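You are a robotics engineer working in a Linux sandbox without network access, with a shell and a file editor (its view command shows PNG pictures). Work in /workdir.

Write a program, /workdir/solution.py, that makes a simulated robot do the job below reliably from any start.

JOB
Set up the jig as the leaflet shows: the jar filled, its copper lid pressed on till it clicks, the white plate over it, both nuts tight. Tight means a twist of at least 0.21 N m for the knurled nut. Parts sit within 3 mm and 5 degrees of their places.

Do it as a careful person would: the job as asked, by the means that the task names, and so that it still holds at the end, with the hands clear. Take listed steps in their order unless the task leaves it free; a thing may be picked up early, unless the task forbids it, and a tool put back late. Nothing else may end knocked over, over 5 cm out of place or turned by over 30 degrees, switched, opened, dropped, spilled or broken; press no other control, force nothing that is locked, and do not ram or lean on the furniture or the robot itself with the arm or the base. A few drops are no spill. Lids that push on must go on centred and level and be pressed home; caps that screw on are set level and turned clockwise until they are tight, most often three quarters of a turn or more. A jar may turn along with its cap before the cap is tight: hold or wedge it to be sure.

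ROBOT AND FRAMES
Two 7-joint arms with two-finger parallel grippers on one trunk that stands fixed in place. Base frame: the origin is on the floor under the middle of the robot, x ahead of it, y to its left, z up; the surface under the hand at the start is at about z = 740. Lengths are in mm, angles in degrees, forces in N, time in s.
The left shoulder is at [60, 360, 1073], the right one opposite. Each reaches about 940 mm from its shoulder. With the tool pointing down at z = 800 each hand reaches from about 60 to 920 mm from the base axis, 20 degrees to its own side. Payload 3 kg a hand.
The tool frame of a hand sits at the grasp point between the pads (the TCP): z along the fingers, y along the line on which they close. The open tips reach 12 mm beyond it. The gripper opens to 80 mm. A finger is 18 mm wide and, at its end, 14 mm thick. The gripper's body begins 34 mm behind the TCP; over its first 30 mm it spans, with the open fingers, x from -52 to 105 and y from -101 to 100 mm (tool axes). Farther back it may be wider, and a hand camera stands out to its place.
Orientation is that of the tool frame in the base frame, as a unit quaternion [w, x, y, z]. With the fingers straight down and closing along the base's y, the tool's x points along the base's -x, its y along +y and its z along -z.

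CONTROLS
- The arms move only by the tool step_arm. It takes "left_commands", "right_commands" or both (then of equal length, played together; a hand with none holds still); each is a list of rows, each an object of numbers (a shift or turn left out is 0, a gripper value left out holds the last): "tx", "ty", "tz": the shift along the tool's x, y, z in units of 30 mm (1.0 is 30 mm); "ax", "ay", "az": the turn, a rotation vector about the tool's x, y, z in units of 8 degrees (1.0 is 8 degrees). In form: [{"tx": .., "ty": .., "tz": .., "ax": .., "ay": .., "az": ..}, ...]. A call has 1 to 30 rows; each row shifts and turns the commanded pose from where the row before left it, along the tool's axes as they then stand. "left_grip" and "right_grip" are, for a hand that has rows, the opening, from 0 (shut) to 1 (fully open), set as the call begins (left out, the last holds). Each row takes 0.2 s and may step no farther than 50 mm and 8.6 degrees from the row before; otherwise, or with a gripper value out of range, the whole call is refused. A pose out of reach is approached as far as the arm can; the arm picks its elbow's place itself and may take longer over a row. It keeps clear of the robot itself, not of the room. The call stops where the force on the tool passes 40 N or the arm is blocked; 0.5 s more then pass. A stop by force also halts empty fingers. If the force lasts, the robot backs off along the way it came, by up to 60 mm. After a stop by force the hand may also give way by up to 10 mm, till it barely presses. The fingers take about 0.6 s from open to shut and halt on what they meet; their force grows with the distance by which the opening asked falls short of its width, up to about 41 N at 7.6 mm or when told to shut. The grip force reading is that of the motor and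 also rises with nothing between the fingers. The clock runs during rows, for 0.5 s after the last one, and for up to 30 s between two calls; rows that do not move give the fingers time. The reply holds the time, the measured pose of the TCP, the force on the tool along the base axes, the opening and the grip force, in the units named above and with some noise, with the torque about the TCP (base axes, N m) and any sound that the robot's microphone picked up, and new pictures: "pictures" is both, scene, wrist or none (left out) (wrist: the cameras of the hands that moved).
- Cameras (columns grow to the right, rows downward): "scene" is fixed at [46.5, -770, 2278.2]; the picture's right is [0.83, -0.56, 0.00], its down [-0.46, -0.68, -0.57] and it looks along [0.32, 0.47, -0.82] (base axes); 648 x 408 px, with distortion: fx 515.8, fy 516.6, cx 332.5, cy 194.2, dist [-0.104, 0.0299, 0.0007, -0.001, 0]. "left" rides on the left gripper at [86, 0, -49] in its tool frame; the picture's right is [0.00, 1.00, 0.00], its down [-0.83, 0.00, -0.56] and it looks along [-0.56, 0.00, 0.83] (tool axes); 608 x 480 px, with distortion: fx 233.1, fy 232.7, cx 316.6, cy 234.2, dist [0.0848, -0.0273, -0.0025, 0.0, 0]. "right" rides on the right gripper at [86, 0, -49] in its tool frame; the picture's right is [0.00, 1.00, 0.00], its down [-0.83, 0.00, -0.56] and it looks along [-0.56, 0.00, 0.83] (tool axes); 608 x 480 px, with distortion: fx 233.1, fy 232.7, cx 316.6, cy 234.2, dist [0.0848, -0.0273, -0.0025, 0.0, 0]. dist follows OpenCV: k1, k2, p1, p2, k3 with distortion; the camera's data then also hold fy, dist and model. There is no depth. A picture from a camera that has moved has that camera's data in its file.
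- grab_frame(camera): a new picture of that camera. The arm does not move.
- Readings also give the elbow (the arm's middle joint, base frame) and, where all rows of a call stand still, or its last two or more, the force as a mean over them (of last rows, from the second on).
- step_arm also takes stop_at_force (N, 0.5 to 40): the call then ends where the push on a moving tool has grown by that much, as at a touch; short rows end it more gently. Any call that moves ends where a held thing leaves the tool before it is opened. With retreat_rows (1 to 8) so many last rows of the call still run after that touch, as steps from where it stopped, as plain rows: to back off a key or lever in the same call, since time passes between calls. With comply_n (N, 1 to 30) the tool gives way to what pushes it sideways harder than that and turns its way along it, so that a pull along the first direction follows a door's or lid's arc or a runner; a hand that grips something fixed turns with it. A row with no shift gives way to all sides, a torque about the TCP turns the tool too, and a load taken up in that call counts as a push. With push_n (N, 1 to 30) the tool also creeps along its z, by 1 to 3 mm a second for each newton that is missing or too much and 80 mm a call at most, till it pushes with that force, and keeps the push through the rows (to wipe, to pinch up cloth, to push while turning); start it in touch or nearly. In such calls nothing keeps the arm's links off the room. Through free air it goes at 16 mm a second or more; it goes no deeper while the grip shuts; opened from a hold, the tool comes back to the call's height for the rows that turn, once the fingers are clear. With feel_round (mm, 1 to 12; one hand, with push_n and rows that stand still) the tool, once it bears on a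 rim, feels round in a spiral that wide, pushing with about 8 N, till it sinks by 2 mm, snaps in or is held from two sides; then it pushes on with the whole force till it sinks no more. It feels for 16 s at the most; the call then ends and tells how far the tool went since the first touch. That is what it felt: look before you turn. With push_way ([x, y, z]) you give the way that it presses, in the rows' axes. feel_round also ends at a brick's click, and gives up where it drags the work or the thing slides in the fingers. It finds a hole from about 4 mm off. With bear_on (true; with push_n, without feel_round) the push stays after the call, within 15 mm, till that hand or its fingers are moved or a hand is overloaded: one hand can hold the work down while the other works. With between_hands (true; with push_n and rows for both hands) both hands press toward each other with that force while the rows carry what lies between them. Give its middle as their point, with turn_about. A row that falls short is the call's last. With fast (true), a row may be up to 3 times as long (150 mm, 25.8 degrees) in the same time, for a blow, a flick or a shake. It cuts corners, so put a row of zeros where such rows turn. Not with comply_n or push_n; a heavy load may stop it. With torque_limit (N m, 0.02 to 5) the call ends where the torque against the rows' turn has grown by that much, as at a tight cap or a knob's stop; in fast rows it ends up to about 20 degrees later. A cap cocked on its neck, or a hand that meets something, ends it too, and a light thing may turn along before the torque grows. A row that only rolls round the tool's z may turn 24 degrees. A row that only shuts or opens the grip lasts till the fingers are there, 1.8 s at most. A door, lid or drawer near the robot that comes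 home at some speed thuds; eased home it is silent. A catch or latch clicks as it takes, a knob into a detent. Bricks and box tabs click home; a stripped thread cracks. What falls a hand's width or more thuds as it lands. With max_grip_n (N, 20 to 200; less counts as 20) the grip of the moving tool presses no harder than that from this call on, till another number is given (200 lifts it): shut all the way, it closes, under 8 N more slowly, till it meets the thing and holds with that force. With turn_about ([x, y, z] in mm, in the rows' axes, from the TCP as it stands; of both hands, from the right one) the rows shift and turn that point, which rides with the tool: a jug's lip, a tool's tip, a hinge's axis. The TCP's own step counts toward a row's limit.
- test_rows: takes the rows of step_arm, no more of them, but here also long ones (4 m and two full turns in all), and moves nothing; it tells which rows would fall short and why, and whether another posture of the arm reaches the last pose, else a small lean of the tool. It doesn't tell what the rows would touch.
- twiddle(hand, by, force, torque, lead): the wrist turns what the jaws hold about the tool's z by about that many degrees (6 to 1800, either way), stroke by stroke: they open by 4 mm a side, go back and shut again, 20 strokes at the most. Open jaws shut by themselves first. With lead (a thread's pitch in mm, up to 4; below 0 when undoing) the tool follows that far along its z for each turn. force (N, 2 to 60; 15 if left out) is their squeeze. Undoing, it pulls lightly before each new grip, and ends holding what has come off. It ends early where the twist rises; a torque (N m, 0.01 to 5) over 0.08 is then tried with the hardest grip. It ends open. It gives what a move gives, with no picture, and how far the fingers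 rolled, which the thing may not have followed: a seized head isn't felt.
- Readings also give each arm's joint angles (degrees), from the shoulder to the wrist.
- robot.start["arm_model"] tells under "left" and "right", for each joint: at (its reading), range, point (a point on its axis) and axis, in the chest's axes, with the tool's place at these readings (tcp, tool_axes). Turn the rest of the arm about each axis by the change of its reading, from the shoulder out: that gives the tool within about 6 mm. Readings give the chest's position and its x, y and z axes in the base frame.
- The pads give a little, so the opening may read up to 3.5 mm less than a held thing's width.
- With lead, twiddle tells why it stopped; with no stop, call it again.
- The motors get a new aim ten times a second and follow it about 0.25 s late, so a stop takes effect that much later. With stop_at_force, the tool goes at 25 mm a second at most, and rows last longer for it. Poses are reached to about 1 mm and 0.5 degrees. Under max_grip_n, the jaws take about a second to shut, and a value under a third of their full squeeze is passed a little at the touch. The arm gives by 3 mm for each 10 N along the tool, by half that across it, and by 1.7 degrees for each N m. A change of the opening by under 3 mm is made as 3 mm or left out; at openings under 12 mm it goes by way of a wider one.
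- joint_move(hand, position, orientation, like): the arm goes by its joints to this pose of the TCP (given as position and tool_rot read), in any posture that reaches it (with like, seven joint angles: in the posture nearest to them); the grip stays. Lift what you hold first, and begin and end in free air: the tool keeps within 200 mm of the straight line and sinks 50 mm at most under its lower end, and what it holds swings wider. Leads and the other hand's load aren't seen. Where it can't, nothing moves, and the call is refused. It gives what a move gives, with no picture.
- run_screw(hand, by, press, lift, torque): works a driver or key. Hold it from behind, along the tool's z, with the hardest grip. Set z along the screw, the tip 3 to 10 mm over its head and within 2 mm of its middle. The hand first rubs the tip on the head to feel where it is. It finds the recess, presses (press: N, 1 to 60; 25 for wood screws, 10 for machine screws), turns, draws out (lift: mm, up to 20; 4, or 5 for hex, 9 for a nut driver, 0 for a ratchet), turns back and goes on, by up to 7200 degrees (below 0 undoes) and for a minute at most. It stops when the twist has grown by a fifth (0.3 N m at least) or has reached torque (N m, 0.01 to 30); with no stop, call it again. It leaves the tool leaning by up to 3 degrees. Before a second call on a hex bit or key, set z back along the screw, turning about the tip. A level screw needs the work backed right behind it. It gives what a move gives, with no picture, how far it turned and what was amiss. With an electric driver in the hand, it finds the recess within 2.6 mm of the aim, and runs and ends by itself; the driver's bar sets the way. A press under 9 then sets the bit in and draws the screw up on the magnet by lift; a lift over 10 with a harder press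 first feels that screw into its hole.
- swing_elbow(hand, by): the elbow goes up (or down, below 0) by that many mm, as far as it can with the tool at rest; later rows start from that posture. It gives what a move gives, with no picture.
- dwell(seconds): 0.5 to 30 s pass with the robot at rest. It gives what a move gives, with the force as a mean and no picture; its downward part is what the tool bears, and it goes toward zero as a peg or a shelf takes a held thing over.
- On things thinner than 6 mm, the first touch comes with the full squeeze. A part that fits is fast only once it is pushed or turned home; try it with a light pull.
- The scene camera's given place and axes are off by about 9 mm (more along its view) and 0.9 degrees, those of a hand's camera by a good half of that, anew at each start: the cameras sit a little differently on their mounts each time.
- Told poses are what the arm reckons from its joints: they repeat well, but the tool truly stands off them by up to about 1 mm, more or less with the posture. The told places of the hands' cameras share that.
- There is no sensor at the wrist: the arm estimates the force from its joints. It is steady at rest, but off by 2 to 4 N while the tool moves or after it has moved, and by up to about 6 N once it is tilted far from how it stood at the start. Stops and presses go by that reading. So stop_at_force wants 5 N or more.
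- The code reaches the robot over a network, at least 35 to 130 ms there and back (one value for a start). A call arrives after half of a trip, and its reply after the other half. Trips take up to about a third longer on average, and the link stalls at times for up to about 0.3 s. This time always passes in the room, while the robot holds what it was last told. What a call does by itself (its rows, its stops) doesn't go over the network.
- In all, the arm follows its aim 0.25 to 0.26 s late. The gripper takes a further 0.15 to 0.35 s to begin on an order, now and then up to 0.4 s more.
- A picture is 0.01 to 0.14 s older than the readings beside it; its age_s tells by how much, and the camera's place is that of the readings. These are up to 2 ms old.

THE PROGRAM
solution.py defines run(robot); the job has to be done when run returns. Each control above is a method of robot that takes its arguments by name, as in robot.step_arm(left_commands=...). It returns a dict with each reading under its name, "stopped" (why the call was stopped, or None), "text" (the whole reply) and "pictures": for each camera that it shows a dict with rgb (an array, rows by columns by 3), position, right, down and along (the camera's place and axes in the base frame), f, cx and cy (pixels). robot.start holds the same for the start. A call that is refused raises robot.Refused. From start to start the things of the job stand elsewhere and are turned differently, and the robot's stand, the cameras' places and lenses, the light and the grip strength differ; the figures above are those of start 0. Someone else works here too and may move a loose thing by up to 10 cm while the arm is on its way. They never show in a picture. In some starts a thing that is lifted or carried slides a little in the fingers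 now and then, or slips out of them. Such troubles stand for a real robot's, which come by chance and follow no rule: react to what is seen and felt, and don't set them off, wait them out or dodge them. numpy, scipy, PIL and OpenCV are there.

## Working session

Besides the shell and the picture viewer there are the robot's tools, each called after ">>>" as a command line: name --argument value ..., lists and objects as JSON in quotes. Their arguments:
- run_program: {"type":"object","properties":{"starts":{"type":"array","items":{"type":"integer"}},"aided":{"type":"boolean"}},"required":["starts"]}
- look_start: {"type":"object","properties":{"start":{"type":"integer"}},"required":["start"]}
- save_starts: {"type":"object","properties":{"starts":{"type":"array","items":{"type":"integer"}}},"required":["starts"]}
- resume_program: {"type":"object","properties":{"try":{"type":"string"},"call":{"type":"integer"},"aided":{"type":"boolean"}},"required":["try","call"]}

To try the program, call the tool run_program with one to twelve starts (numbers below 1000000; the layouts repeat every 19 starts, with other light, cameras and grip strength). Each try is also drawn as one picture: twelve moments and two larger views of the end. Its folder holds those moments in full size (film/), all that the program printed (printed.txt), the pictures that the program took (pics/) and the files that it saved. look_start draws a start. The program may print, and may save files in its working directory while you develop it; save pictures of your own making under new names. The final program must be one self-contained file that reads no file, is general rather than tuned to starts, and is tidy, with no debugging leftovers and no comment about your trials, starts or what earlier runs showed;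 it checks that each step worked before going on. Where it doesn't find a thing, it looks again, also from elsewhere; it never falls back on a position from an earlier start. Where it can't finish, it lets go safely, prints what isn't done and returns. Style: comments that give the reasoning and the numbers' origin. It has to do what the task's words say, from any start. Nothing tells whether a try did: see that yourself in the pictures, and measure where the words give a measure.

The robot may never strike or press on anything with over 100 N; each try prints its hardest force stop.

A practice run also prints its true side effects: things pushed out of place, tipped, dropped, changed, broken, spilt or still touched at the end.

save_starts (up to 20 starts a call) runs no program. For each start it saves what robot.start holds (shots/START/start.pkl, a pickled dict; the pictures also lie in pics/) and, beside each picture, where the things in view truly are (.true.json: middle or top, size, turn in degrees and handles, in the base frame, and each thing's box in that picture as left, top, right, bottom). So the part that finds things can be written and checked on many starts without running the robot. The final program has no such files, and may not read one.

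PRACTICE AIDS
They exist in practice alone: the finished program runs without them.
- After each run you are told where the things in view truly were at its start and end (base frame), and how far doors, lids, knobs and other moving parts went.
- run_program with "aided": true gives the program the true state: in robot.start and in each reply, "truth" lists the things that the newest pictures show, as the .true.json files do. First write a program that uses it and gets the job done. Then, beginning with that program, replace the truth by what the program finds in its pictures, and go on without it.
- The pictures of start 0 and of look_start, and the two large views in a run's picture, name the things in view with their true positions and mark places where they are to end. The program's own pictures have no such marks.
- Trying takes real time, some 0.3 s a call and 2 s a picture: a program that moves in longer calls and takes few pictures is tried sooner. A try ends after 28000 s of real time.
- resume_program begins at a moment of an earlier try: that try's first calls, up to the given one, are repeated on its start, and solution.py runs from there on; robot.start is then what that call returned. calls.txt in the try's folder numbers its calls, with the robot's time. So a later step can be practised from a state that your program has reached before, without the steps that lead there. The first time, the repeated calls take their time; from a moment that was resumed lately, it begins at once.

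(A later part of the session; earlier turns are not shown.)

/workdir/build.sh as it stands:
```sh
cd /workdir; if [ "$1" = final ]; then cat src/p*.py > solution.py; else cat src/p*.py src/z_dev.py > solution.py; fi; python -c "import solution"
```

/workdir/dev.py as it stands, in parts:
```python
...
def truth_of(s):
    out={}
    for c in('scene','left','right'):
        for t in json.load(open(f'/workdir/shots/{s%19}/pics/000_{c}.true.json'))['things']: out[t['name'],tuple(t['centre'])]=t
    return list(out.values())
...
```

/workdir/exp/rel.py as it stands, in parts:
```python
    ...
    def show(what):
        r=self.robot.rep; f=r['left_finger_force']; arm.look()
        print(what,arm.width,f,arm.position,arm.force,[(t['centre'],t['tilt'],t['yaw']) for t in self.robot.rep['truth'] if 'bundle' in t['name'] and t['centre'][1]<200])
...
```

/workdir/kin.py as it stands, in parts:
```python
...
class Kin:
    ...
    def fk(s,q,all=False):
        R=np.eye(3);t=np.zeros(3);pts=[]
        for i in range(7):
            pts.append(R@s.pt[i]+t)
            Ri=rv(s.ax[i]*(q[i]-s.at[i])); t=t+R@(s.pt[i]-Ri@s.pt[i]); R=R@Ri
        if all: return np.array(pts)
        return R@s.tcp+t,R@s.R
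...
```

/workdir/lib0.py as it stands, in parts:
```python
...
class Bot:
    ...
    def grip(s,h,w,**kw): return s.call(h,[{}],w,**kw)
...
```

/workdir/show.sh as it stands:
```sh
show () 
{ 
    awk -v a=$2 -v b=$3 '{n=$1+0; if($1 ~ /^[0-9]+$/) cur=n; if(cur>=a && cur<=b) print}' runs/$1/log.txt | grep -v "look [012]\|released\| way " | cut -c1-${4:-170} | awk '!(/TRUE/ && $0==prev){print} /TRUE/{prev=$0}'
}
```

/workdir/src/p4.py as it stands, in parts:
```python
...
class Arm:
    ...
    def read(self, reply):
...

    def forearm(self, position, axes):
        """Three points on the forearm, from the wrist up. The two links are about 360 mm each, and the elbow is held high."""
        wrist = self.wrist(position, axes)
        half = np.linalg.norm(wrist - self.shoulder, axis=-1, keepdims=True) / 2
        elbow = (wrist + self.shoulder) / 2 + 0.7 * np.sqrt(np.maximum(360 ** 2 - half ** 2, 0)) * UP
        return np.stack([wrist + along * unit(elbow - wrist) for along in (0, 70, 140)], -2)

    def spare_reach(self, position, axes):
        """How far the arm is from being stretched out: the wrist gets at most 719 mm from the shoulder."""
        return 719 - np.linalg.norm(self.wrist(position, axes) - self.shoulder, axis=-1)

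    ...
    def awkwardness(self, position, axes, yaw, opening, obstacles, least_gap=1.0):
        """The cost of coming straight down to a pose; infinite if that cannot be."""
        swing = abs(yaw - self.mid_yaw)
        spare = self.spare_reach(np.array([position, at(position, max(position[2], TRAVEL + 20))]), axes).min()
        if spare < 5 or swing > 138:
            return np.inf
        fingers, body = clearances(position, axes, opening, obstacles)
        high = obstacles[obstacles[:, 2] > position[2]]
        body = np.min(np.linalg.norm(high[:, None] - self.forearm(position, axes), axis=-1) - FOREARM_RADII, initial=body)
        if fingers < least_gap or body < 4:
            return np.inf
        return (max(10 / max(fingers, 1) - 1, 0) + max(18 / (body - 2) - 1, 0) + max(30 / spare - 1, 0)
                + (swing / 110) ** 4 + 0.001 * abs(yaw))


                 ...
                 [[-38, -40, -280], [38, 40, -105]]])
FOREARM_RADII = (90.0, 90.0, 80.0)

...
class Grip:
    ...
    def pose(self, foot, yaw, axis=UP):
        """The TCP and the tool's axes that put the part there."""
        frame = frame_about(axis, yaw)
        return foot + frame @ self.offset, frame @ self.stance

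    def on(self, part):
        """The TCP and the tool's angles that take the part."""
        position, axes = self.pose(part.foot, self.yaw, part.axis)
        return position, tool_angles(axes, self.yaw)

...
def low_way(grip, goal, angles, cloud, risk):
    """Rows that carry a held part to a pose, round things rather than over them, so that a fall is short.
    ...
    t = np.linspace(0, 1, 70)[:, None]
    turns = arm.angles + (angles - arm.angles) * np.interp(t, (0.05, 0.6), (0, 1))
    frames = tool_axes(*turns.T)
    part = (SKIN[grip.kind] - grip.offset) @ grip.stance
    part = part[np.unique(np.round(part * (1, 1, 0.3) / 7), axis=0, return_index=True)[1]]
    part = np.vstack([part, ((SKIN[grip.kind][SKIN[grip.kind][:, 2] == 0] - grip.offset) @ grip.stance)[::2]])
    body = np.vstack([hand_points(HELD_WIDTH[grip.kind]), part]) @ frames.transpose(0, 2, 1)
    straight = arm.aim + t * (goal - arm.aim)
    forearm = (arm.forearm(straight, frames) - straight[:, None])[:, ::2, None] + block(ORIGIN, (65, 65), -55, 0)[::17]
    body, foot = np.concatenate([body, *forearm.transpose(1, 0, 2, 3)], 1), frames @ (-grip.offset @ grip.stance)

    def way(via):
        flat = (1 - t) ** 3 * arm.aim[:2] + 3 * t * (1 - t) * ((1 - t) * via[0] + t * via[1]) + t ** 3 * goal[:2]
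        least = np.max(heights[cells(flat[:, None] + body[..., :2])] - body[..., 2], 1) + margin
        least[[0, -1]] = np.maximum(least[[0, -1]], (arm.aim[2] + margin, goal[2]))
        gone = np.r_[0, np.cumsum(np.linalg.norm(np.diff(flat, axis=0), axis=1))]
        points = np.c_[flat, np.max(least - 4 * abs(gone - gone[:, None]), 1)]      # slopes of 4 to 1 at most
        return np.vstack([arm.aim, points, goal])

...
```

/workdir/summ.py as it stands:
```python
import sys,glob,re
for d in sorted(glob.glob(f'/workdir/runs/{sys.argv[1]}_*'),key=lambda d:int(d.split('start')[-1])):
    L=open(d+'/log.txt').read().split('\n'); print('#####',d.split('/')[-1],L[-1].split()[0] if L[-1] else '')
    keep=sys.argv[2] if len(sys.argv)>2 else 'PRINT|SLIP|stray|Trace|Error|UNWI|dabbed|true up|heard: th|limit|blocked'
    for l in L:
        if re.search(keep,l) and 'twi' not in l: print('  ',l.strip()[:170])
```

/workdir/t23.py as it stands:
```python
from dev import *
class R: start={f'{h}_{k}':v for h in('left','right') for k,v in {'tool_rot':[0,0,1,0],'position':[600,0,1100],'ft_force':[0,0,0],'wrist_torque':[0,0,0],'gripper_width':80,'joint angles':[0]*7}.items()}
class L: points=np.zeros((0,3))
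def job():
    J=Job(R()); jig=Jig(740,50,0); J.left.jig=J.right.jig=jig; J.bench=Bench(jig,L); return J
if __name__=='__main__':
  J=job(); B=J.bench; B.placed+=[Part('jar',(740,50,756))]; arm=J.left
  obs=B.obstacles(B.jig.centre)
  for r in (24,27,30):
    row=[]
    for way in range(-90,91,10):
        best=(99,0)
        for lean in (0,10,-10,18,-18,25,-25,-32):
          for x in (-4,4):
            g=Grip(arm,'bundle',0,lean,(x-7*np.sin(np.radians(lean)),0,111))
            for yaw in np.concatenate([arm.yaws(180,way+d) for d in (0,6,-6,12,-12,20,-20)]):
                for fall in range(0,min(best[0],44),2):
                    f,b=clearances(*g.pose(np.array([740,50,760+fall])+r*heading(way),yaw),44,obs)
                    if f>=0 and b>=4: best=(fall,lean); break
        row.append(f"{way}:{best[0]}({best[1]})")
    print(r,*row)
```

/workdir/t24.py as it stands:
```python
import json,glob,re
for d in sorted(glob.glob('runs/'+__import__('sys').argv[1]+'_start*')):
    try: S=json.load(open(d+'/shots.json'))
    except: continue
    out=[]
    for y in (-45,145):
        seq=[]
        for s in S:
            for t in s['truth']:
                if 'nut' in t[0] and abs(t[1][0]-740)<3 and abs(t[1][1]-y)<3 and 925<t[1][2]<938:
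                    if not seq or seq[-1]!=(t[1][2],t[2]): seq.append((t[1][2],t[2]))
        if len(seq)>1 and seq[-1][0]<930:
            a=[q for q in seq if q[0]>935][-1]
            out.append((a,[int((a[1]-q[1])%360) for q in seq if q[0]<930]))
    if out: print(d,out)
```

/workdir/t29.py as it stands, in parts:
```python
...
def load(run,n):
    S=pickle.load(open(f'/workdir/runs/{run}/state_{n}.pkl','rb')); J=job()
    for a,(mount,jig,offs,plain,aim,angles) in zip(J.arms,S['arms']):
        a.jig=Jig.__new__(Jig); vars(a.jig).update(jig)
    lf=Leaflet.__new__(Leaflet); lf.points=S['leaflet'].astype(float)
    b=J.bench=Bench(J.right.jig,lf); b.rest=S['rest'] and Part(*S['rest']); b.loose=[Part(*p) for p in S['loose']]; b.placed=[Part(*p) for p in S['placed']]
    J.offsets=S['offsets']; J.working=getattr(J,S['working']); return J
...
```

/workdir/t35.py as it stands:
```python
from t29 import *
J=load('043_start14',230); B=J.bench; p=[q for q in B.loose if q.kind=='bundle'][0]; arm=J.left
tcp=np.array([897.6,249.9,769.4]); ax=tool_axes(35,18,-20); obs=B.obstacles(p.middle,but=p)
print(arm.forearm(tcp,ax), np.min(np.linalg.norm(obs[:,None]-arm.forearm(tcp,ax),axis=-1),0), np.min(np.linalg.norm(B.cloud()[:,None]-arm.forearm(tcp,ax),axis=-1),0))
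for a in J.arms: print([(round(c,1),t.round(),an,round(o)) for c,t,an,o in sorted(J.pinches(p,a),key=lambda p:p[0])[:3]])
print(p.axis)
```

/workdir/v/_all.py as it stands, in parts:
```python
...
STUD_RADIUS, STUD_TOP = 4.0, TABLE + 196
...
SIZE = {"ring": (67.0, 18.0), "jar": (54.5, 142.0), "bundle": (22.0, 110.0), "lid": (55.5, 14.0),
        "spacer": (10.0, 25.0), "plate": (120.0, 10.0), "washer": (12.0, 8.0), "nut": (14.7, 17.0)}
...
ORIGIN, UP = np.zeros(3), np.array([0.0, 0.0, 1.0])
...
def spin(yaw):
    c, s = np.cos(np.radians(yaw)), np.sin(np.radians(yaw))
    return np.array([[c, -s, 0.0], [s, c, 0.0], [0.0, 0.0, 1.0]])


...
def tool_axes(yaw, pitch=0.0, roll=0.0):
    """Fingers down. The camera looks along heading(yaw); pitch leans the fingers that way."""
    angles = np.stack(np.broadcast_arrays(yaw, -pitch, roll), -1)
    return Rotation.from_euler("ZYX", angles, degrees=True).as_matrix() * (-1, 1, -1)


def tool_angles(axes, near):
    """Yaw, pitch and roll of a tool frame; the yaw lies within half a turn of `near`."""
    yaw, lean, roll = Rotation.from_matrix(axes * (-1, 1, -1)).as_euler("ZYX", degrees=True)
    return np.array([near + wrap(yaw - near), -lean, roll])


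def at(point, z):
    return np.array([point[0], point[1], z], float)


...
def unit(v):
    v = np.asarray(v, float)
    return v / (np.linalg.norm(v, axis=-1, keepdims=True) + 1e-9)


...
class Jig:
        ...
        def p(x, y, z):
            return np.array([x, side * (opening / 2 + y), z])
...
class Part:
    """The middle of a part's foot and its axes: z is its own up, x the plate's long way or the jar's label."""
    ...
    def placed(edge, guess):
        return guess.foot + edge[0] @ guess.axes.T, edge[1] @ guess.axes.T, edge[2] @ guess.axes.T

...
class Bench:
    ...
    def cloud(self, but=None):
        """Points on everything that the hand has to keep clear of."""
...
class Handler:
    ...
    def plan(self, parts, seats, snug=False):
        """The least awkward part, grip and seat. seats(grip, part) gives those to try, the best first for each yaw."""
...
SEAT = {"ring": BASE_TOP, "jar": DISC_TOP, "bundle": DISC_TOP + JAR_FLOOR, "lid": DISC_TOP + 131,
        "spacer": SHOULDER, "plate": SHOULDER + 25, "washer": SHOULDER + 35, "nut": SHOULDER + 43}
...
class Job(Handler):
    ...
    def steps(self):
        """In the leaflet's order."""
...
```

View /workdir/v/a.png

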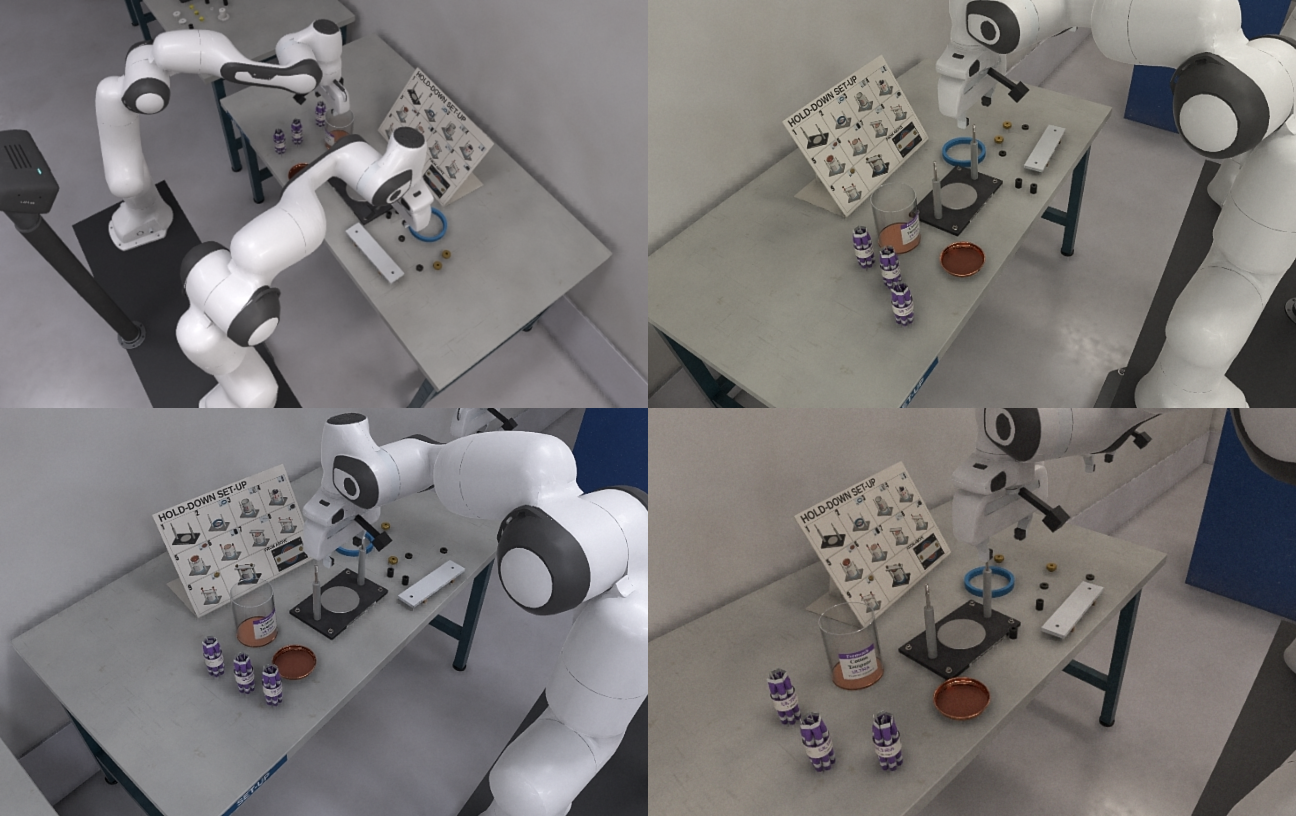

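```bash
cd /workdir && cat plans.sh t11.py | head -50; python - <<'E'
p4=open('src/p4.py').read()
old=p4[p4.index("    def forearm(self"):p4.index("    def spare_reach(")]
new='''    def forearm(self, position, axes):
        """The middles of the FOREARM's balls. The arm's two links are about 360 mm each, and the elbow is held high."""
        wrist = self.wrist(position, axes)
        half = np.linalg.norm(wrist - self.shoulder, axis=-1, keepdims=True) / 2
        elbow = (wrist + self.shoulder) / 2 + 0.7 * np.sqrt(np.maximum(360 ** 2 - half ** 2, 0)) * UP
        inward = self.side * unit(np.cross(wrist - position, axes[..., 2]))
        return wrist[..., None, :] + FOREARM[:, :2] @ np.stack([unit(elbow - wrist), inward], -2)

'''
p4=p4.replace(old,new)
p4=p4.replace("FOREARM_RADII = (90.0, 90.0, 80.0)","""# The forearm as balls: how far from the wrist toward the elbow, how far toward the other arm (it bulges that way), radius.
FOREARM = np.array([(0, 0, 90), (0, 85, 58), (70, 85, 55), (140, 70, 55), (210, 0, 70)])""")
p4=p4.replace("- FOREARM_RADII, initial","- FOREARM[:, 2], initial")
old=p4[p4.index("    forearm = (arm.forearm(straight"):p4.index("    def way(via):")]
new='''    underside = np.array([(x, y, -0.6) for x in (-0.7, 0, 0.7) for y in (-0.7, 0, 0.7)])
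    forearm = (arm.forearm(straight, frames) - straight[:, None])[:, :, None] + FOREARM[:, 2, None, None] * underside
    body, foot = np.concatenate([body, forearm.reshape(len(t), -1, 3)], 1), frames @ (-grip.offset @ grip.stance)

'''
p4=p4.replace(old,new)
open('src/p4.py','w').write(p4)
E
cat >> t35.py <<'E'
import kin,pickle
K=kin.Kin(pickle.load(open('shots/14/start.pkl','rb')),'left'); q=[6,64,1,65,6,24,33]
print(K.fk(q,True)[3:], K.fk(q)[0]); print(arm.forearm(np.array([895,258,811.]),ax), np.linalg.norm(arm.forearm(np.array([895,258,811.]),ax)-(740,145,936),axis=1)-FOREARM[:,2])
E
python t35.py
```

```text
python t11.py 0 1 2 3 4 5 6 7 8 > v/o1.txt & python t11.py 9 10 11 12 13 14 15 16 17 18 > v/o2.txt; wait; cat v/o1.txt v/o2.txt | awk '{ if ($0 !~ /^ /) printf "\n%s:", $0; else if ($2=="NONE" || substr($2,2)+0>($1=="bundle"?34:10) || substr($8,4)+0>20) printf " |%s %s %s %s %s %s %s %s", $1,$2,$3,$4,$5,$6,$7,$8 }'
from dev import *
import t23,dev
class Done(Exception): pass
for s in map(int,sys.argv[1:]):
    J=t23.job(); B=J.bench; J.working=J.left; J.offsets=dict(ring=np.zeros(3),jar=np.zeros(3))
    for t in truth_of(s):
        k=t['name'].split()[-1]
        if k in SIZE: B.loose.append(Part(k,at(t['centre'],t['foot_top_z'][0]),spin(t['yaw']+(270 if k=='jar' else 0))))
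        if k=='plate': B.rest=B.loose[-1]
    out=[]
    def fetch(kind,seats,snug=False):
        t0=time.time()
        c,found,g,seat=J.plan([p for p in B.loose if p.kind==kind],seats,snug); t1=time.time()
        if not found: out.append(f'{kind} NONE {[str(p) for p in B.loose if p.kind==kind]}'); B.loose.remove([p for p in B.loose if p.kind==kind][0]); raise Done
        B.loose.remove(found[0]); a=g.arm; a.aim,a.angles=g.on(found[1])
        d=seat.foot-(740,50,0)
        if kind=='bundle' or c>12: out.append(f"{kind} c{c:.0f} {a.name[0]} l{g.lean:.0f} f{seat.foot[2]-SEAT[kind]:.0f}"+(f" w{bearing(d):.0f} r{np.hypot(*d[:2]):.0f} t{t1-t0:.0f}")*(kind=='bundle'))
        B.placed.append(Part(kind,at(seat.foot,SEAT[kind]),spin(90))); raise Done
    J.fetch=fetch
    for n,k,st,side in J.steps():
        try:
            if k: st(side)
        except Done: pass
    print(s,*out,sep=' | ',flush=True)
[[ 728.99  278.59  915.49]
 [ 720.26  194.29  921.96]
 [ 656.65  202.03  950.15]
 [ 594.59  224.64  977.19]
 [ 538.18  301.81 1000.05]] [129.45  48.86  98.02 166.93 259.65] [129.45  48.86  98.02 166.93 259.65]
[(np.float64(11.1), array([880., 236., 766.]), array([-144.96,    0.  ,   20.  ]), 50), (np.float64(11.1), array([880., 237., 770.]), array([-144.96,    0.  ,   20.  ]), 50), (np.float64(11.2), array([880., 236., 766.]), array([ 35.04,   0.  , -20.  ]), 50)]
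[]
[ 0.82  0.57 -0.  ]
[[ 378.28  325.15 1137.31]
 [ 726.07  283.13  959.86]
 [ 726.07  283.13  959.86]
 [ 852.46  271.91  904.22]] [897.11 261.23 815.38]
[[ 726.33  286.06  957.14]
 [ 718.14  201.72  963.88]
 [ 653.97  208.85  990.92]
 [ 591.24  230.85 1016.78]
 [ 533.81  307.42 1038.26]] [ 53.29   8.88  65.39 134.8  211.69]
```

```bash
cd /workdir && sed -i 's/(0, 85, 58), (70, 85, 55), (140, 70, 55)/(0, 95, 62), (70, 90, 58), (140, 75, 55)/' src/p4.py && cat > t11.py <<'E'
from dev import *
import t23,dev
class Done(Exception): pass
for s in map(int,sys.argv[1:]):
    J=t23.job(); B=J.bench; J.working=J.left; J.offsets=dict(ring=np.zeros(3),jar=np.zeros(3))
    for t in truth_of(s):
        k=t['name'].split()[-1]
        if k in SIZE: B.loose.append(Part(k,at(t['centre'],t['foot_top_z'][0]),spin(t['yaw']+(270 if k=='jar' else 0))))
        if k=='plate': B.rest=B.loose[-1]
    out=[]
    def fetch(kind,seats,snug=False):
        t0=time.time()
        parts=[p for p in B.loose if p.kind==kind]
        if not parts: out.append(f'{kind} ABSENT'); raise Done
        c,found,g,seat=J.plan(parts,seats,snug); t1=time.time()
        if not found: out.append(f'{kind} NONE {[str(p) for p in parts]}'); B.loose.remove(parts[0]); raise Done
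        B.loose.remove(found[0]); a=g.arm; a.aim,a.angles=g.on(found[1])
        gap={'ring':16,'jar':28,'lid':24,'bundle':916-seat.foot[2]}.get(kind,STUD_TOP+14-seat.foot[2])
        pos,ax=g.pose(*seat[1:]); P,A=low_way(g,pos+gap*UP,tool_angles(ax,seat.yaw),B.cloud(),B.risk)
        foot=P+tool_axes(*A.T)@(-g.offset@g.stance); h=foot[:,2]-740
        out.append(f"{kind[:3]}{'' if c<(33 if kind=='bundle' else 10) else '!c%.0f'%c}{a.name[0].upper()} n{len(P)} h{np.sum(h>60)} x{foot[:,0].min():.0f}-{foot[:,0].max():.0f}")
        B.placed.append(Part(kind,at(seat.foot,SEAT[kind]),spin(90))); raise Done
    J.fetch=fetch
    for st in J.steps():
        try:
            if st.kind: st.act(st.side)
        except Done: pass
    print(s,*out,sep='|',flush=True)
E
(python t11.py 0 1 2 3 4 5 6 7 8 > v/o1.txt & python t11.py 9 10 11 12 13 14 15 16 17 18 > v/o2.txt; wait); cat v/o1.txt v/o2.txt
```

```text
Still running in the background as job /tmp/bash_jobs.1000/71be61a697a3 (pid 10235).
```

```bash
cd /workdir && cat v/o1.txt v/o2.txt | sed 's/ n/ /g; s/ h/,/g; s/ x/,/g'; cat /tmp/bash_jobs.1000/71be61a697a3/stderr | tail
```

```text
0|rinR 37,0,632-847|jarL 32,0,630-804|bunL 43,18,620-763|bunL 44,17,593-743|bunL 45,15,619-798|lidL 32,19,598-740|spa!c13R 26,15,739-795|spa!c11R 61,28,606-755|plaL 36,24,609-740|wasR 24,18,723-742|wasR 53,19,585-740|nutR 36,19,712-823|nutR 56,19,609-775
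1|rinR 35,0,638-810|jarL 30,0,635-801|bunL 44,17,605-763|bunL 48,17,605-743|bun!c36L 54,15,613-922|lidL 32,19,609-740|spaR 23,16,708-740|spaL 51,17,619-740|plaL 38,24,597-740|wasR 32,19,683-740|wasR 55,18,609-740|nutR 32,18,699-741|nutR 61,19,610-894
2|rinR 35,0,634-828|jarL 32,0,623-798|bunL 42,17,612-763|bunL 51,16,612-743|bunL 44,14,613-716|lidL 29,18,606-740|spaR 33,16,712-744|spaL 47,20,603-742|plaL 31,23,578-740|wasR 30,19,655-740|wasR 57,20,611-811|nutR 34,19,725-740|nutR 60,19,589-857
3|rinR 34,0,636-834|jarL 29,0,637-791|bunL 51,18,581-811|bunL 46,17,605-743|bunL 47,14,606-716|lidL 32,18,608-740|spaR 34,16,617-740|spaL 51,17,559-740|plaR 45,22,601-740|wasR 25,18,702-741|wasR 56,19,615-740|nutR 31,19,706-770|nutR 56,19,599-786
4|rinR 33,0,634-829|jarL 31,0,635-814|bunL 52,18,604-817|bunL 52,16,608-743|bunL 48,15,606-716|lidL 39,19,612-740|spaR 25,16,669-740|spaL 61,29,608-740|plaL 36,24,603-740|wasR 29,18,687-740|wasR 59,19,606-740|nutR 34,20,740-804|nutR 58,18,606-881
5|rinR 34,0,636-809|jarL 29,0,630-794|bunL 51,19,618-840|bunL 45,17,594-743|bunL 46,14,612-716|lidL 28,18,614-740|spaR 24,15,680-740|spaL 58,16,574-740|plaR 41,23,599-740|wasR 29,19,691-740|wasR 66,21,609-740|nutR 37,17,690-749|nut!c12R 63,19,580-934
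6|rinR 31,0,631-797|jarL 31,0,622-806|bunL 41,20,763-884|bunL 46,16,614-743|bunL 44,15,607-716|lidL 36,19,609-740|spaR 29,15,663-741|spaR 48,23,615-740|plaL 36,24,601-740|wasR 33,19,655-740|wasR 61,18,597-781|nutR 33,18,700-756|nutR 59,19,608-847
7|rinR 36,0,629-837|jarL 33,0,632-838|bunL 42,19,763-835|bunL 44,16,609-743|bunL 47,15,607-716|lidL 28,19,608-740|spaR 26,16,666-740|spaL 59,27,610-740|plaL 37,24,589-740|wasR 30,19,701-740|wasR 65,18,599-740|nutR 35,18,707-745|nutR 60,19,615-892
8|rinR 33,0,629-815|jarL 33,0,636-846|bunL 40,19,763-884|bunL 47,17,606-743|bunL 43,14,609-716|lidL 29,19,613-740|spaR 28,15,686-744|spaR 44,22,612-740|plaL 32,24,609-740|wasR 35,19,603-740|wasR 52,19,588-740|nutR 36,20,705-748|nutR 61,18,612-888
9|rinR 38,0,626-869|jarL 31,0,635-810|bunL 46,18,615-763|bunL 51,17,603-778|bunL 44,15,611-716|lidL 33,18,612-740|spaR 24,15,705-740|spaL 72,36,563-740|plaR 46,23,603-740|wasR 32,20,695-740|wasR 57,20,607-740|nutR 30,19,706-746|nutR 66,20,600-760
10|rinR 33,0,626-804|jarL 33,0,632-826|bunL 59,19,576-900|bunL 43,14,615-732|bunL 48,16,601-740|lidL 33,20,627-740|spaR 31,17,691-745|spaR 41,22,610-740|plaL 34,24,613-740|wasR 30,19,705-740|wasR 66,22,604-740|nutR 35,20,740-754|nutR 62,19,608-893
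11|rinR 33,0,645-800|jarL 33,0,633-818|bunL 42,17,606-763|bunL 50,16,594-743|bunL 48,14,621-790|lidL 32,18,606-740|spaR 27,16,686-740|spaL 46,15,554-740|plaL 37,24,585-740|wasR 31,19,668-740|wasR 61,19,603-740|nutR 33,19,720-770|nutR 58,19,603-779
12|rinR 42,0,620-912|jarL 31,0,624-805|bunL 53,19,608-847|bunL 47,16,611-743|bunL 45,14,575-716|lidL 28,18,619-740|spaR 22,16,740-763|spaR 43,22,615-740|plaR 38,21,588-740|wasR 30,19,676-740|wasR 64,28,620-740|nutR 26,18,717-748|nutR 52,19,612-762
13|rinR 33,0,633-800|jarL 30,0,635-804|bunL 51,18,593-763|bunL 50,17,609-743|bunL 45,14,582-716|lidL 36,19,618-740|spaR 27,16,687-740|spaL 56,16,604-741|plaL 35,23,604-740|wasR 30,19,670-740|wasR 56,19,608-822|nutR 36,19,694-770|nutR 60,20,609-887
14|rinR 40,0,624-889|jarL 33,0,632-834|bunL 46,18,610-763|bunL 50,16,598-743|bunL 48,15,629-810|lidL 38,20,612-740|spaR 27,16,704-740|spaL 49,16,601-740|plaL 34,22,579-740|wasR 30,19,701-740|wasR 63,18,608-740|nutR 26,19,710-740|nutR 62,20,590-861
15|rinR 39,0,629-877|jarL 30,0,635-797|bunL 54,17,601-827|bunL 49,16,610-743|bunL 41,14,596-716|lidL 33,18,614-740|spaR 26,15,659-750|spaL 58,17,578-740|plaR 42,23,582-740|wasR 34,18,664-740|wasR 64,21,589-740|nutR 26,19,711-740|nutR 56,19,600-788
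16|rinR 34,0,646-821|jarL 34,0,630-843|bunL 55,18,611-866|bunL 46,17,612-743|bunL 46,14,620-716|lidL 33,18,617-740|spaR 34,16,566-744|spa!c12R 56,30,608-740|plaR 38,21,601-740|wasR 32,19,680-740|wasR 63,31,629-740|nutR 35,18,696-753|nutR 60,19,613-886
17|rinR 33,0,620-814|jarL 36,0,627-835|bunL 51,18,602-832|bunL 49,16,597-743|bunL 52,15,633-724|lidL 28,19,598-740|spaR 25,15,659-743|spaR 46,24,618-740|plaL 34,22,574-740|wasR 25,18,647-743|wasR 63,20,594-740|nutR 36,19,724-815|nutR 58,19,606-866
18|rinR 32,0,633-799|jarL 32,0,637-835|bunL 50,18,597-773|bunL 50,17,610-743|bunL 43,14,587-716|lidL 36,19,609-740|spaR 26,16,668-740|spaL 48,17,608-740|plaL 31,23,611-740|wasR 29,18,684-740|wasR 54,19,599-740|nutR 36,18,699-776|nutR 62,20,589-857
```

```bash
cd /workdir
sh build.sh
```

```text
(no output)
```

>>> run_program --starts '[28,29,30,31,32,33]' --aided true

```text
start 28: the program ran to its end; ended at 1255 s after 553 calls; force stops 0; side effects: none; picture: runs/044_start28/film.png
truly, at the start (base frame, mm): nest ring middle [869.0, -174.0, 749.0], turned -91.0 degrees; sample jar middle [810.0, 281.0, 811.0], turned -65.0 degrees; white hold-down plate middle [600.0, -275.0, 759.0], turned -107.0 degrees; sample bundle middle [611.0, 436.0, 795.0], turned -136.0 degrees; sample bundle middle [685.0, 408.0, 795.0], turned -80.0 degrees; sample bundle middle [778.0, 425.0, 795.0], turned -54.0 degrees; black spacer middle [729.0, -178.0, 752.0], turned -123.0 degrees; thick washer middle [695.0, -288.0, 744.0], turned -96.0 degrees; black spacer middle [663.0, -92.0, 752.0], turned -119.0 degrees; thick washer middle [713.0, -376.0, 744.0], turned -110.0 degrees; copper sample lid middle [636.0, 273.0, 747.0], turned -76.0 degrees; knurled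 nut middle [760.0, -324.0, 748.0], turned -109.0 degrees; knurled nut middle [746.0, -236.0, 748.0], turned -112.0 degrees; plate rest middle [600.0, -275.0, 747.0], turned -107.0 degrees
truly, at the end (base frame, mm): nest ring middle [740.0, 51.0, 761.0], turned -105.0 degrees; sample jar middle [740.0, 50.0, 827.0], turned -89.0 degrees; white hold-down plate middle [740.0, 50.0, 907.0], turned -90.0 degrees; sample bundle middle [744.0, 25.0, 815.0], turned -51.0 degrees; thick washer middle [740.0, 145.0, 916.0], turned -110.0 degrees; copper sample lid middle [740.0, 50.0, 894.0], turned -77.0 degrees; knurled nut middle [740.0, 145.0, 929.0], turned -133.0 degrees; plate rest middle [600.0, -275.0, 747.0], turned -107.0 degrees
192 the lid: the lid at (637, 272) is not where it was; looking again

start 29: the program ran to its end; ended at 1461 s after 657 calls; force stops 0; side effects: none; picture: runs/044_start29/film.png
truly, at the start (base frame, mm): nest ring middle [804.0, -165.0, 749.0], turned -104.0 degrees; sample jar middle [826.0, 238.0, 811.0], turned -81.0 degrees; white hold-down plate middle [613.0, -169.0, 759.0], turned -80.0 degrees; sample bundle middle [637.0, 386.0, 795.0], turned -98.0 degrees; sample bundle middle [716.0, 382.0, 795.0], turned -111.0 degrees; sample bundle middle [900.0, 402.0, 795.0], turned -86.0 degrees; black spacer middle [695.0, -104.0, 752.0], turned -98.0 degrees; thick washer middle [727.0, -278.0, 744.0], turned -91.0 degrees; black spacer middle [694.0, -216.0, 752.0], turned -96.0 degrees; thick washer middle [685.0, -333.0, 744.0], turned -85.0 degrees; copper sample lid middle [677.0, 264.0, 747.0], turned -95.0 degrees; knurled nut middle [753.0, -341.0, 748.0], turned -77.0 degrees;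 knurled nut middle [893.0, -308.0, 748.0], turned -95.0 degrees; plate rest middle [613.0, -169.0, 747.0], turned -80.0 degrees
truly, at the end (base frame, mm): nest ring middle [740.0, 50.0, 761.0], turned -104.0 degrees; sample jar middle [740.0, 49.0, 827.0], turned -92.0 degrees; white hold-down plate middle [740.0, 50.0, 907.0], turned -90.0 degrees; sample bundle middle [745.0, 23.0, 815.0], turned -97.0 degrees; sample bundle middle [716.0, 63.0, 815.0], turned -106.0 degrees; thick washer middle [740.0, 146.0, 916.0], turned -149.0 degrees; copper sample lid middle [740.0, 49.0, 894.0], turned -95.0 degrees; knurled nut middle [740.0, -45.0, 929.0], turned -103.0 degrees; knurled nut middle [740.0, 145.0, 929.0], turned -113.0 degrees
70 the jar: the jar at (826, 238) is not where it was; looking again
141 bundle 1: the bundle slipped from the fingers; looking again
308 the right spacer: the spacer slipped from the fingers; looking again
366 the left spacer: the spacer slipped from the fingers; looking again
449 the right washer: the washer slipped from the fingers; looking again

start 30: the program ran to its end; ended at 1221 s after 554 calls; force stops 0; side effects: none; picture: runs/044_start30/film.png
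truly, at the start (base frame, mm): nest ring middle [800.0, -180.0, 749.0], turned -76.0 degrees; sample jar middle [818.0, 253.0, 811.0], turned -47.0 degrees; white hold-down plate middle [585.0, -198.0, 759.0], turned -94.0 degrees; sample bundle middle [606.0, 381.0, 795.0], turned -88.0 degrees; sample bundle middle [698.0, 425.0, 795.0], turned -100.0 degrees; sample bundle middle [790.0, 437.0, 795.0], turned -34.0 degrees; black spacer middle [557.0, -39.0, 752.0], turned -86.0 degrees; thick washer middle [668.0, -263.0, 744.0], turned -121.0 degrees; black spacer middle [686.0, -163.0, 752.0], turned -59.0 degrees; thick washer middle [658.0, -314.0, 744.0], turned -119.0 degrees; copper sample lid middle [652.0, 250.0, 747.0], turned -82.0 degrees; knurled nut middle [770.0, -298.0, 748.0], turned -96.0 degrees; knurled nut middle [779.0, -362.0, 748.0], turned -112.0 degrees; plate rest middle [585.0, -198.0, 747.0], turned -94.0 degrees
truly, at the end (base frame, mm): nest ring middle [740.0, 49.0, 761.0], turned -76.0 degrees; sample jar middle [740.0, 50.0, 827.0], turned -91.0 degrees; white hold-down plate middle [740.0, 51.0, 907.0], turned -90.0 degrees; sample bundle middle [744.0, 22.0, 815.0], turned -101.0 degrees; sample bundle middle [718.0, 61.0, 815.0], turned -27.0 degrees; thick washer middle [740.0, 145.0, 916.0], turned -119.0 degrees; copper sample lid middle [740.0, 50.0, 894.0], turned -83.0 degrees; knurled nut middle [740.0, -45.0, 929.0], turned -127.0 degrees; knurled nut middle [740.0, 145.0, 929.0], turned -142.0 degrees
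72 the jar: the jar at (818, 254) is not where it was; looking again

start 31: the program ran to its end; ended at 1354 s after 579 calls; force stops 0; side effects: none; picture: runs/044_start31/film.png
truly, at the start (base frame, mm): nest ring middle [912.0, -180.0, 749.0], turned -105.0 degrees; sample jar middle [805.0, 259.0, 811.0], turned -65.0 degrees; white hold-down plate middle [587.0, -247.0, 759.0], turned -92.0 degrees; sample bundle middle [575.0, 439.0, 795.0], turned -97.0 degrees; sample bundle middle [663.0, 422.0, 795.0], turned -110.0 degrees; sample bundle middle [847.0, 383.0, 795.0], turned -57.0 degrees; black spacer middle [737.0, -178.0, 752.0], turned -88.0 degrees; thick washer middle [684.0, -244.0, 744.0], turned -99.0 degrees; black spacer middle [743.0, -126.0, 752.0], turned -100.0 degrees; thick washer middle [678.0, -358.0, 744.0], turned -105.0 degrees; copper sample lid middle [624.0, 213.0, 747.0], turned -87.0 degrees; knurled nut middle [748.0, -229.0, 748.0], turned -122.0 degrees; knurled nut middle [762.0, -307.0, 748.0], turned -112.0 degrees; plate rest middle [587.0, -247.0, 747.0], turned -92.0 degrees
truly, at the end (base frame, mm): nest ring middle [740.0, 50.0, 761.0], turned -117.0 degrees; sample jar middle [740.0, 51.0, 827.0], turned -90.0 degrees; white hold-down plate middle [741.0, 51.0, 907.0], turned -90.0 degrees; sample bundle middle [718.0, 65.0, 815.0], turned -101.0 degrees; sample bundle middle [738.0, 22.0, 815.0], turned -109.0 degrees; thick washer middle [740.0, 145.0, 916.0], turned -105.0 degrees; copper sample lid middle [740.0, 51.0, 894.0], turned -87.0 degrees; knurled nut middle [740.0, -45.0, 929.0], turned -151.0 degrees; knurled nut middle [740.0, 145.0, 929.0], turned -140.0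 degrees; plate rest middle [587.0, -247.0, 747.0], turned -92.0 degrees
105 bundle 1: the bundle slipped from the fingers; looking again
324 the left spacer: the spacer at (739, -178) is not where it was; looking again

start 32: the program ran to its end; ended at 1298 s after 582 calls; force stops 0; side effects: none; picture: runs/044_start32/film.png
truly, at the start (base frame, mm): nest ring middle [800.0, -178.0, 749.0], turned -104.0 degrees; sample jar middle [804.0, 281.0, 811.0], turned -49.0 degrees; white hold-down plate middle [603.0, -184.0, 759.0], turned -91.0 degrees; sample bundle middle [582.0, 429.0, 795.0], turned -148.0 degrees; sample bundle middle [666.0, 427.0, 795.0], turned -85.0 degrees; sample bundle middle [751.0, 436.0, 795.0], turned -75.0 degrees; black spacer middle [687.0, -138.0, 752.0], turned -61.0 degrees; thick washer middle [676.0, -242.0, 744.0], turned -93.0 degrees; black spacer middle [665.0, -180.0, 752.0], turned -85.0 degrees; thick washer middle [822.0, -330.0, 744.0], turned -74.0 degrees; copper sample lid middle [635.0, 312.0, 747.0], turned -101.0 degrees; knurled nut middle [770.0, -322.0, 748.0], turned -67.0 degrees; knurled nut middle [887.0, -310.0, 748.0], turned -77.0 degrees; plate rest middle [603.0, -184.0, 747.0], turned -91.0 degrees
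truly, at the end (base frame, mm): nest ring middle [740.0, 49.0, 761.0], turned -104.0 degrees; sample jar middle [739.0, 50.0, 827.0], turned -90.0 degrees; white hold-down plate middle [740.0, 50.0, 907.0], turned -90.0 degrees; sample bundle middle [739.0, 27.0, 815.0], turned -151.0 degrees; sample bundle middle [717.0, 67.0, 815.0], turned -87.0 degrees; sample bundle middle [763.0, 66.0, 815.0], turned -102.0 degrees; thick washer middle [739.0, -45.0, 916.0], turned -94.0 degrees; black spacer middle [740.0, 145.0, 890.0], turned -93.0 degrees; thick washer middle [740.0, 145.0, 916.0], turned -74.0 degrees; copper sample lid middle [739.0, 50.0, 894.0], turned -100.0 degrees; knurled nut middle [740.0, -45.0, 929.0], turned -94.0 degrees; knurled nut middle [740.0, 145.0, 929.0], turned -115.0 degrees
51 the ring: the ring slipped from the fingers; looking again
454 the left nut: the nut slipped from the fingers; looking again

start 33: the program ran to its end; ended at 1191 s after 515 calls; force stops 0; side effects: none; picture: runs/044_start33/film.png
truly, at the start (base frame, mm): nest ring middle [889.0, -194.0, 749.0], turned -72.0 degrees; sample jar middle [834.0, 281.0, 811.0], turned -95.0 degrees; white hold-down plate middle [579.0, -177.0, 759.0], turned -96.0 degrees; sample bundle middle [641.0, 408.0, 795.0], turned -92.0 degrees; sample bundle middle [715.0, 426.0, 795.0], turned -93.0 degrees; sample bundle middle [810.0, 440.0, 795.0], turned -43.0 degrees; black spacer middle [704.0, -141.0, 752.0], turned -106.0 degrees; thick washer middle [714.0, -255.0, 744.0], turned -100.0 degrees; black spacer middle [649.0, -141.0, 752.0], turned -100.0 degrees; thick washer middle [646.0, -353.0, 744.0], turned -73.0 degrees; copper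 sample lid middle [680.0, 298.0, 747.0], turned -79.0 degrees; knurled nut middle [733.0, -196.0, 748.0], turned -114.0 degrees; knurled nut middle [861.0, -332.0, 748.0], turned -103.0 degrees; plate rest middle [579.0, -177.0, 747.0], turned -96.0 degrees
truly, at the end (base frame, mm): nest ring middle [740.0, 49.0, 761.0], turned -71.0 degrees; sample jar middle [739.0, 49.0, 827.0], turned -90.0 degrees; white hold-down plate middle [740.0, 51.0, 907.0], turned -90.0 degrees; sample bundle middle [741.0, 23.0, 815.0], turned -89.0 degrees; thick washer middle [740.0, 145.0, 916.0], turned -73.0 degrees; copper sample lid middle [739.0, 49.0, 894.0], turned -78.0 degrees; knurled nut middle [740.0, 145.0, 929.0], turned -130.0 degrees
```

```bash
cd /workdir; python summ.py 044 'PRINT|SLIP|Trace|Error|UNWI|dabbed|true up|heard: th|limit|blocked|leant|caught|reach|pull'; python t24.py 044; grep -h "twist" runs/044_start28/log.txt | awk '{printf "%s ", $3}'; echo; grep -h "push\|snap" runs/044_*/log.txt | cut -c1-90
```

```text
##### 044_start28 TRUE
   192 PRINT the lid: the lid at (637, 272) is not where it was; looking again
   256 true up [-1.2  0.4 -0. ] 4.2
   280 true up [ 0.9 -2.2 -0. ] -3.2
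   306 true up [-0.3 -0.6 -0. ] 0.2
##### 044_start29 TRUE
   70 PRINT the jar: the jar at (826, 238) is not where it was; looking again
   140 SLIP bundle 13.7 [875.  385.2 763.7] stopped in row 5 (left hand):
   141 PRINT bundle 1: the bundle slipped from the fingers; looking again
   291 true up [ 0.   1.1 -0. ] 1.2
   307 SLIP spacer 0.0 [ 714.5 -203.4  763.1] stopped in row 5 (right hand):
   308 PRINT the right spacer: the spacer slipped from the fingers; looking again
   365 SLIP spacer 0.0 [ 670.6 -116.4  768.6] stopped in row 5 (right hand):
   366 PRINT the left spacer: the spacer slipped from the fingers; looking again
   448 ['heard: thud', 'stopped in row 21 (right hand): the held thing left the tool']
   448 SLIP washer 0.0 [ 726.6 -121.4  890.6] stopped in row 21 (right hand)
   449 PRINT the right washer: the washer slipped from the fingers; looking again
##### 044_start30 TRUE
   72 PRINT the jar: the jar at (818, 254) is not where it was; looking again
   256 true up [ 0.2  2.  -0. ] 0.2
   283 true up [ 1.7  1.9 -0. ] 3.2
   303 true up [ 0.2  0.7 -0. ] 1.2
##### 044_start31 TRUE
   104 SLIP bundle 28.3 [719.7 302.5 763.6] stopped in row 14 (left hand):
   105 PRINT bundle 1: the bundle slipped from the fingers; looking again
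   264 true up [ 1.2  1.1 -0. ] -0.8
   291 true up [-0.3 -0.6 -0. ] 0.2
   324 PRINT the left spacer: the spacer at (739, -178) is not where it was; looking again
   371 caught [740.5 145.3 953.1] 33.6
   372 dabbed 0 [0. 0. 0.] [740.4 145.4 949.8]
   470 caught [740.9 -44.8 950.1] 7.1
   471 dabbed 0 [0. 0. 0.] [741.3 -44.9 946.1]
##### 044_start32 TRUE
   50 SLIP ring 0.0 [ 779.1 -180.2  770.8] stopped in row 4 (right hand):
   51 PRINT the ring: the ring slipped from the fingers; looking again
   266 true up [ 0.   2.5 -0. ] 0.2
   293 true up [ 0.2  0.2 -0. ] 0.2
   411 caught [739.9 145.6 950.7] 23.0
   412 dabbed 0 [0. 0. 0.] [739.8 145.6 946.7]
   453 SLIP nut 0.0 [ 669.1 -162.   763.4] stopped in row 22 (right hand)
   454 PRINT the left nut: the nut slipped from the fingers; looking again
##### 044_start33 TRUE
   222 true up [-1.8  0.5 -0. ] 0.8
   247 true up [-1.   2.7 -0. ] -2.8
   273 true up [ 0.4  0.7 -0. ] 0.2
runs/044_start28 [((936.0, -111.0), [25]), ((936.0, -108.0), [25])]
runs/044_start29 [((936.0, -76.0), [27]), ((936.0, -91.0), [22])]
runs/044_start30 [((936.0, -96.0), [31]), ((936.0, -111.0), [31])]
runs/044_start31 [((936.0, -122.0), [29]), ((936.0, -109.0), [31])]
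runs/044_start32 [((936.0, -68.0), [26]), ((936.0, -90.0), [25])]
runs/044_start33 [((936.0, -114.0), [27]), ((936.0, -105.0), [25])]
[740. 28.4 28.8 28.8 29.2 29.2 29.2 29.2 28.8 28.4 28.4 28.4 28.8 28.8 29.2 29.2 29.2 [740.2 28.8 29.2 29.2 29.2 29.2 29.2 28.8 28.4 28.4 28.4 28.8 28.8 29.2 29.2 29.2 29.2 
      239 ['heard: snap']
239 push [739.   49.6 902.8] 1.0 [-3.   1.7 21.6]
      274 ['heard: snap']
274 push [739.   49.2 902.9] 1.2 [-1.7  0.8 20.9]
      239 ['heard: snap']
239 push [740.6  49.5 902.3] 1.7 [-5.3  1.5 22.6]
      247 ['heard: snap']
247 push [739.1  50.1 901.2] 0.7 [-2.8  0.  20.8]
      249 ['heard: snap']
249 push [740.6  47.8 903.2] 1.9 [-3.1  3.4 22. ]
      205 ['heard: snap']
205 push [739.8  48.5 902.4] 0.7 [-2.2  3.1 21.8]
```

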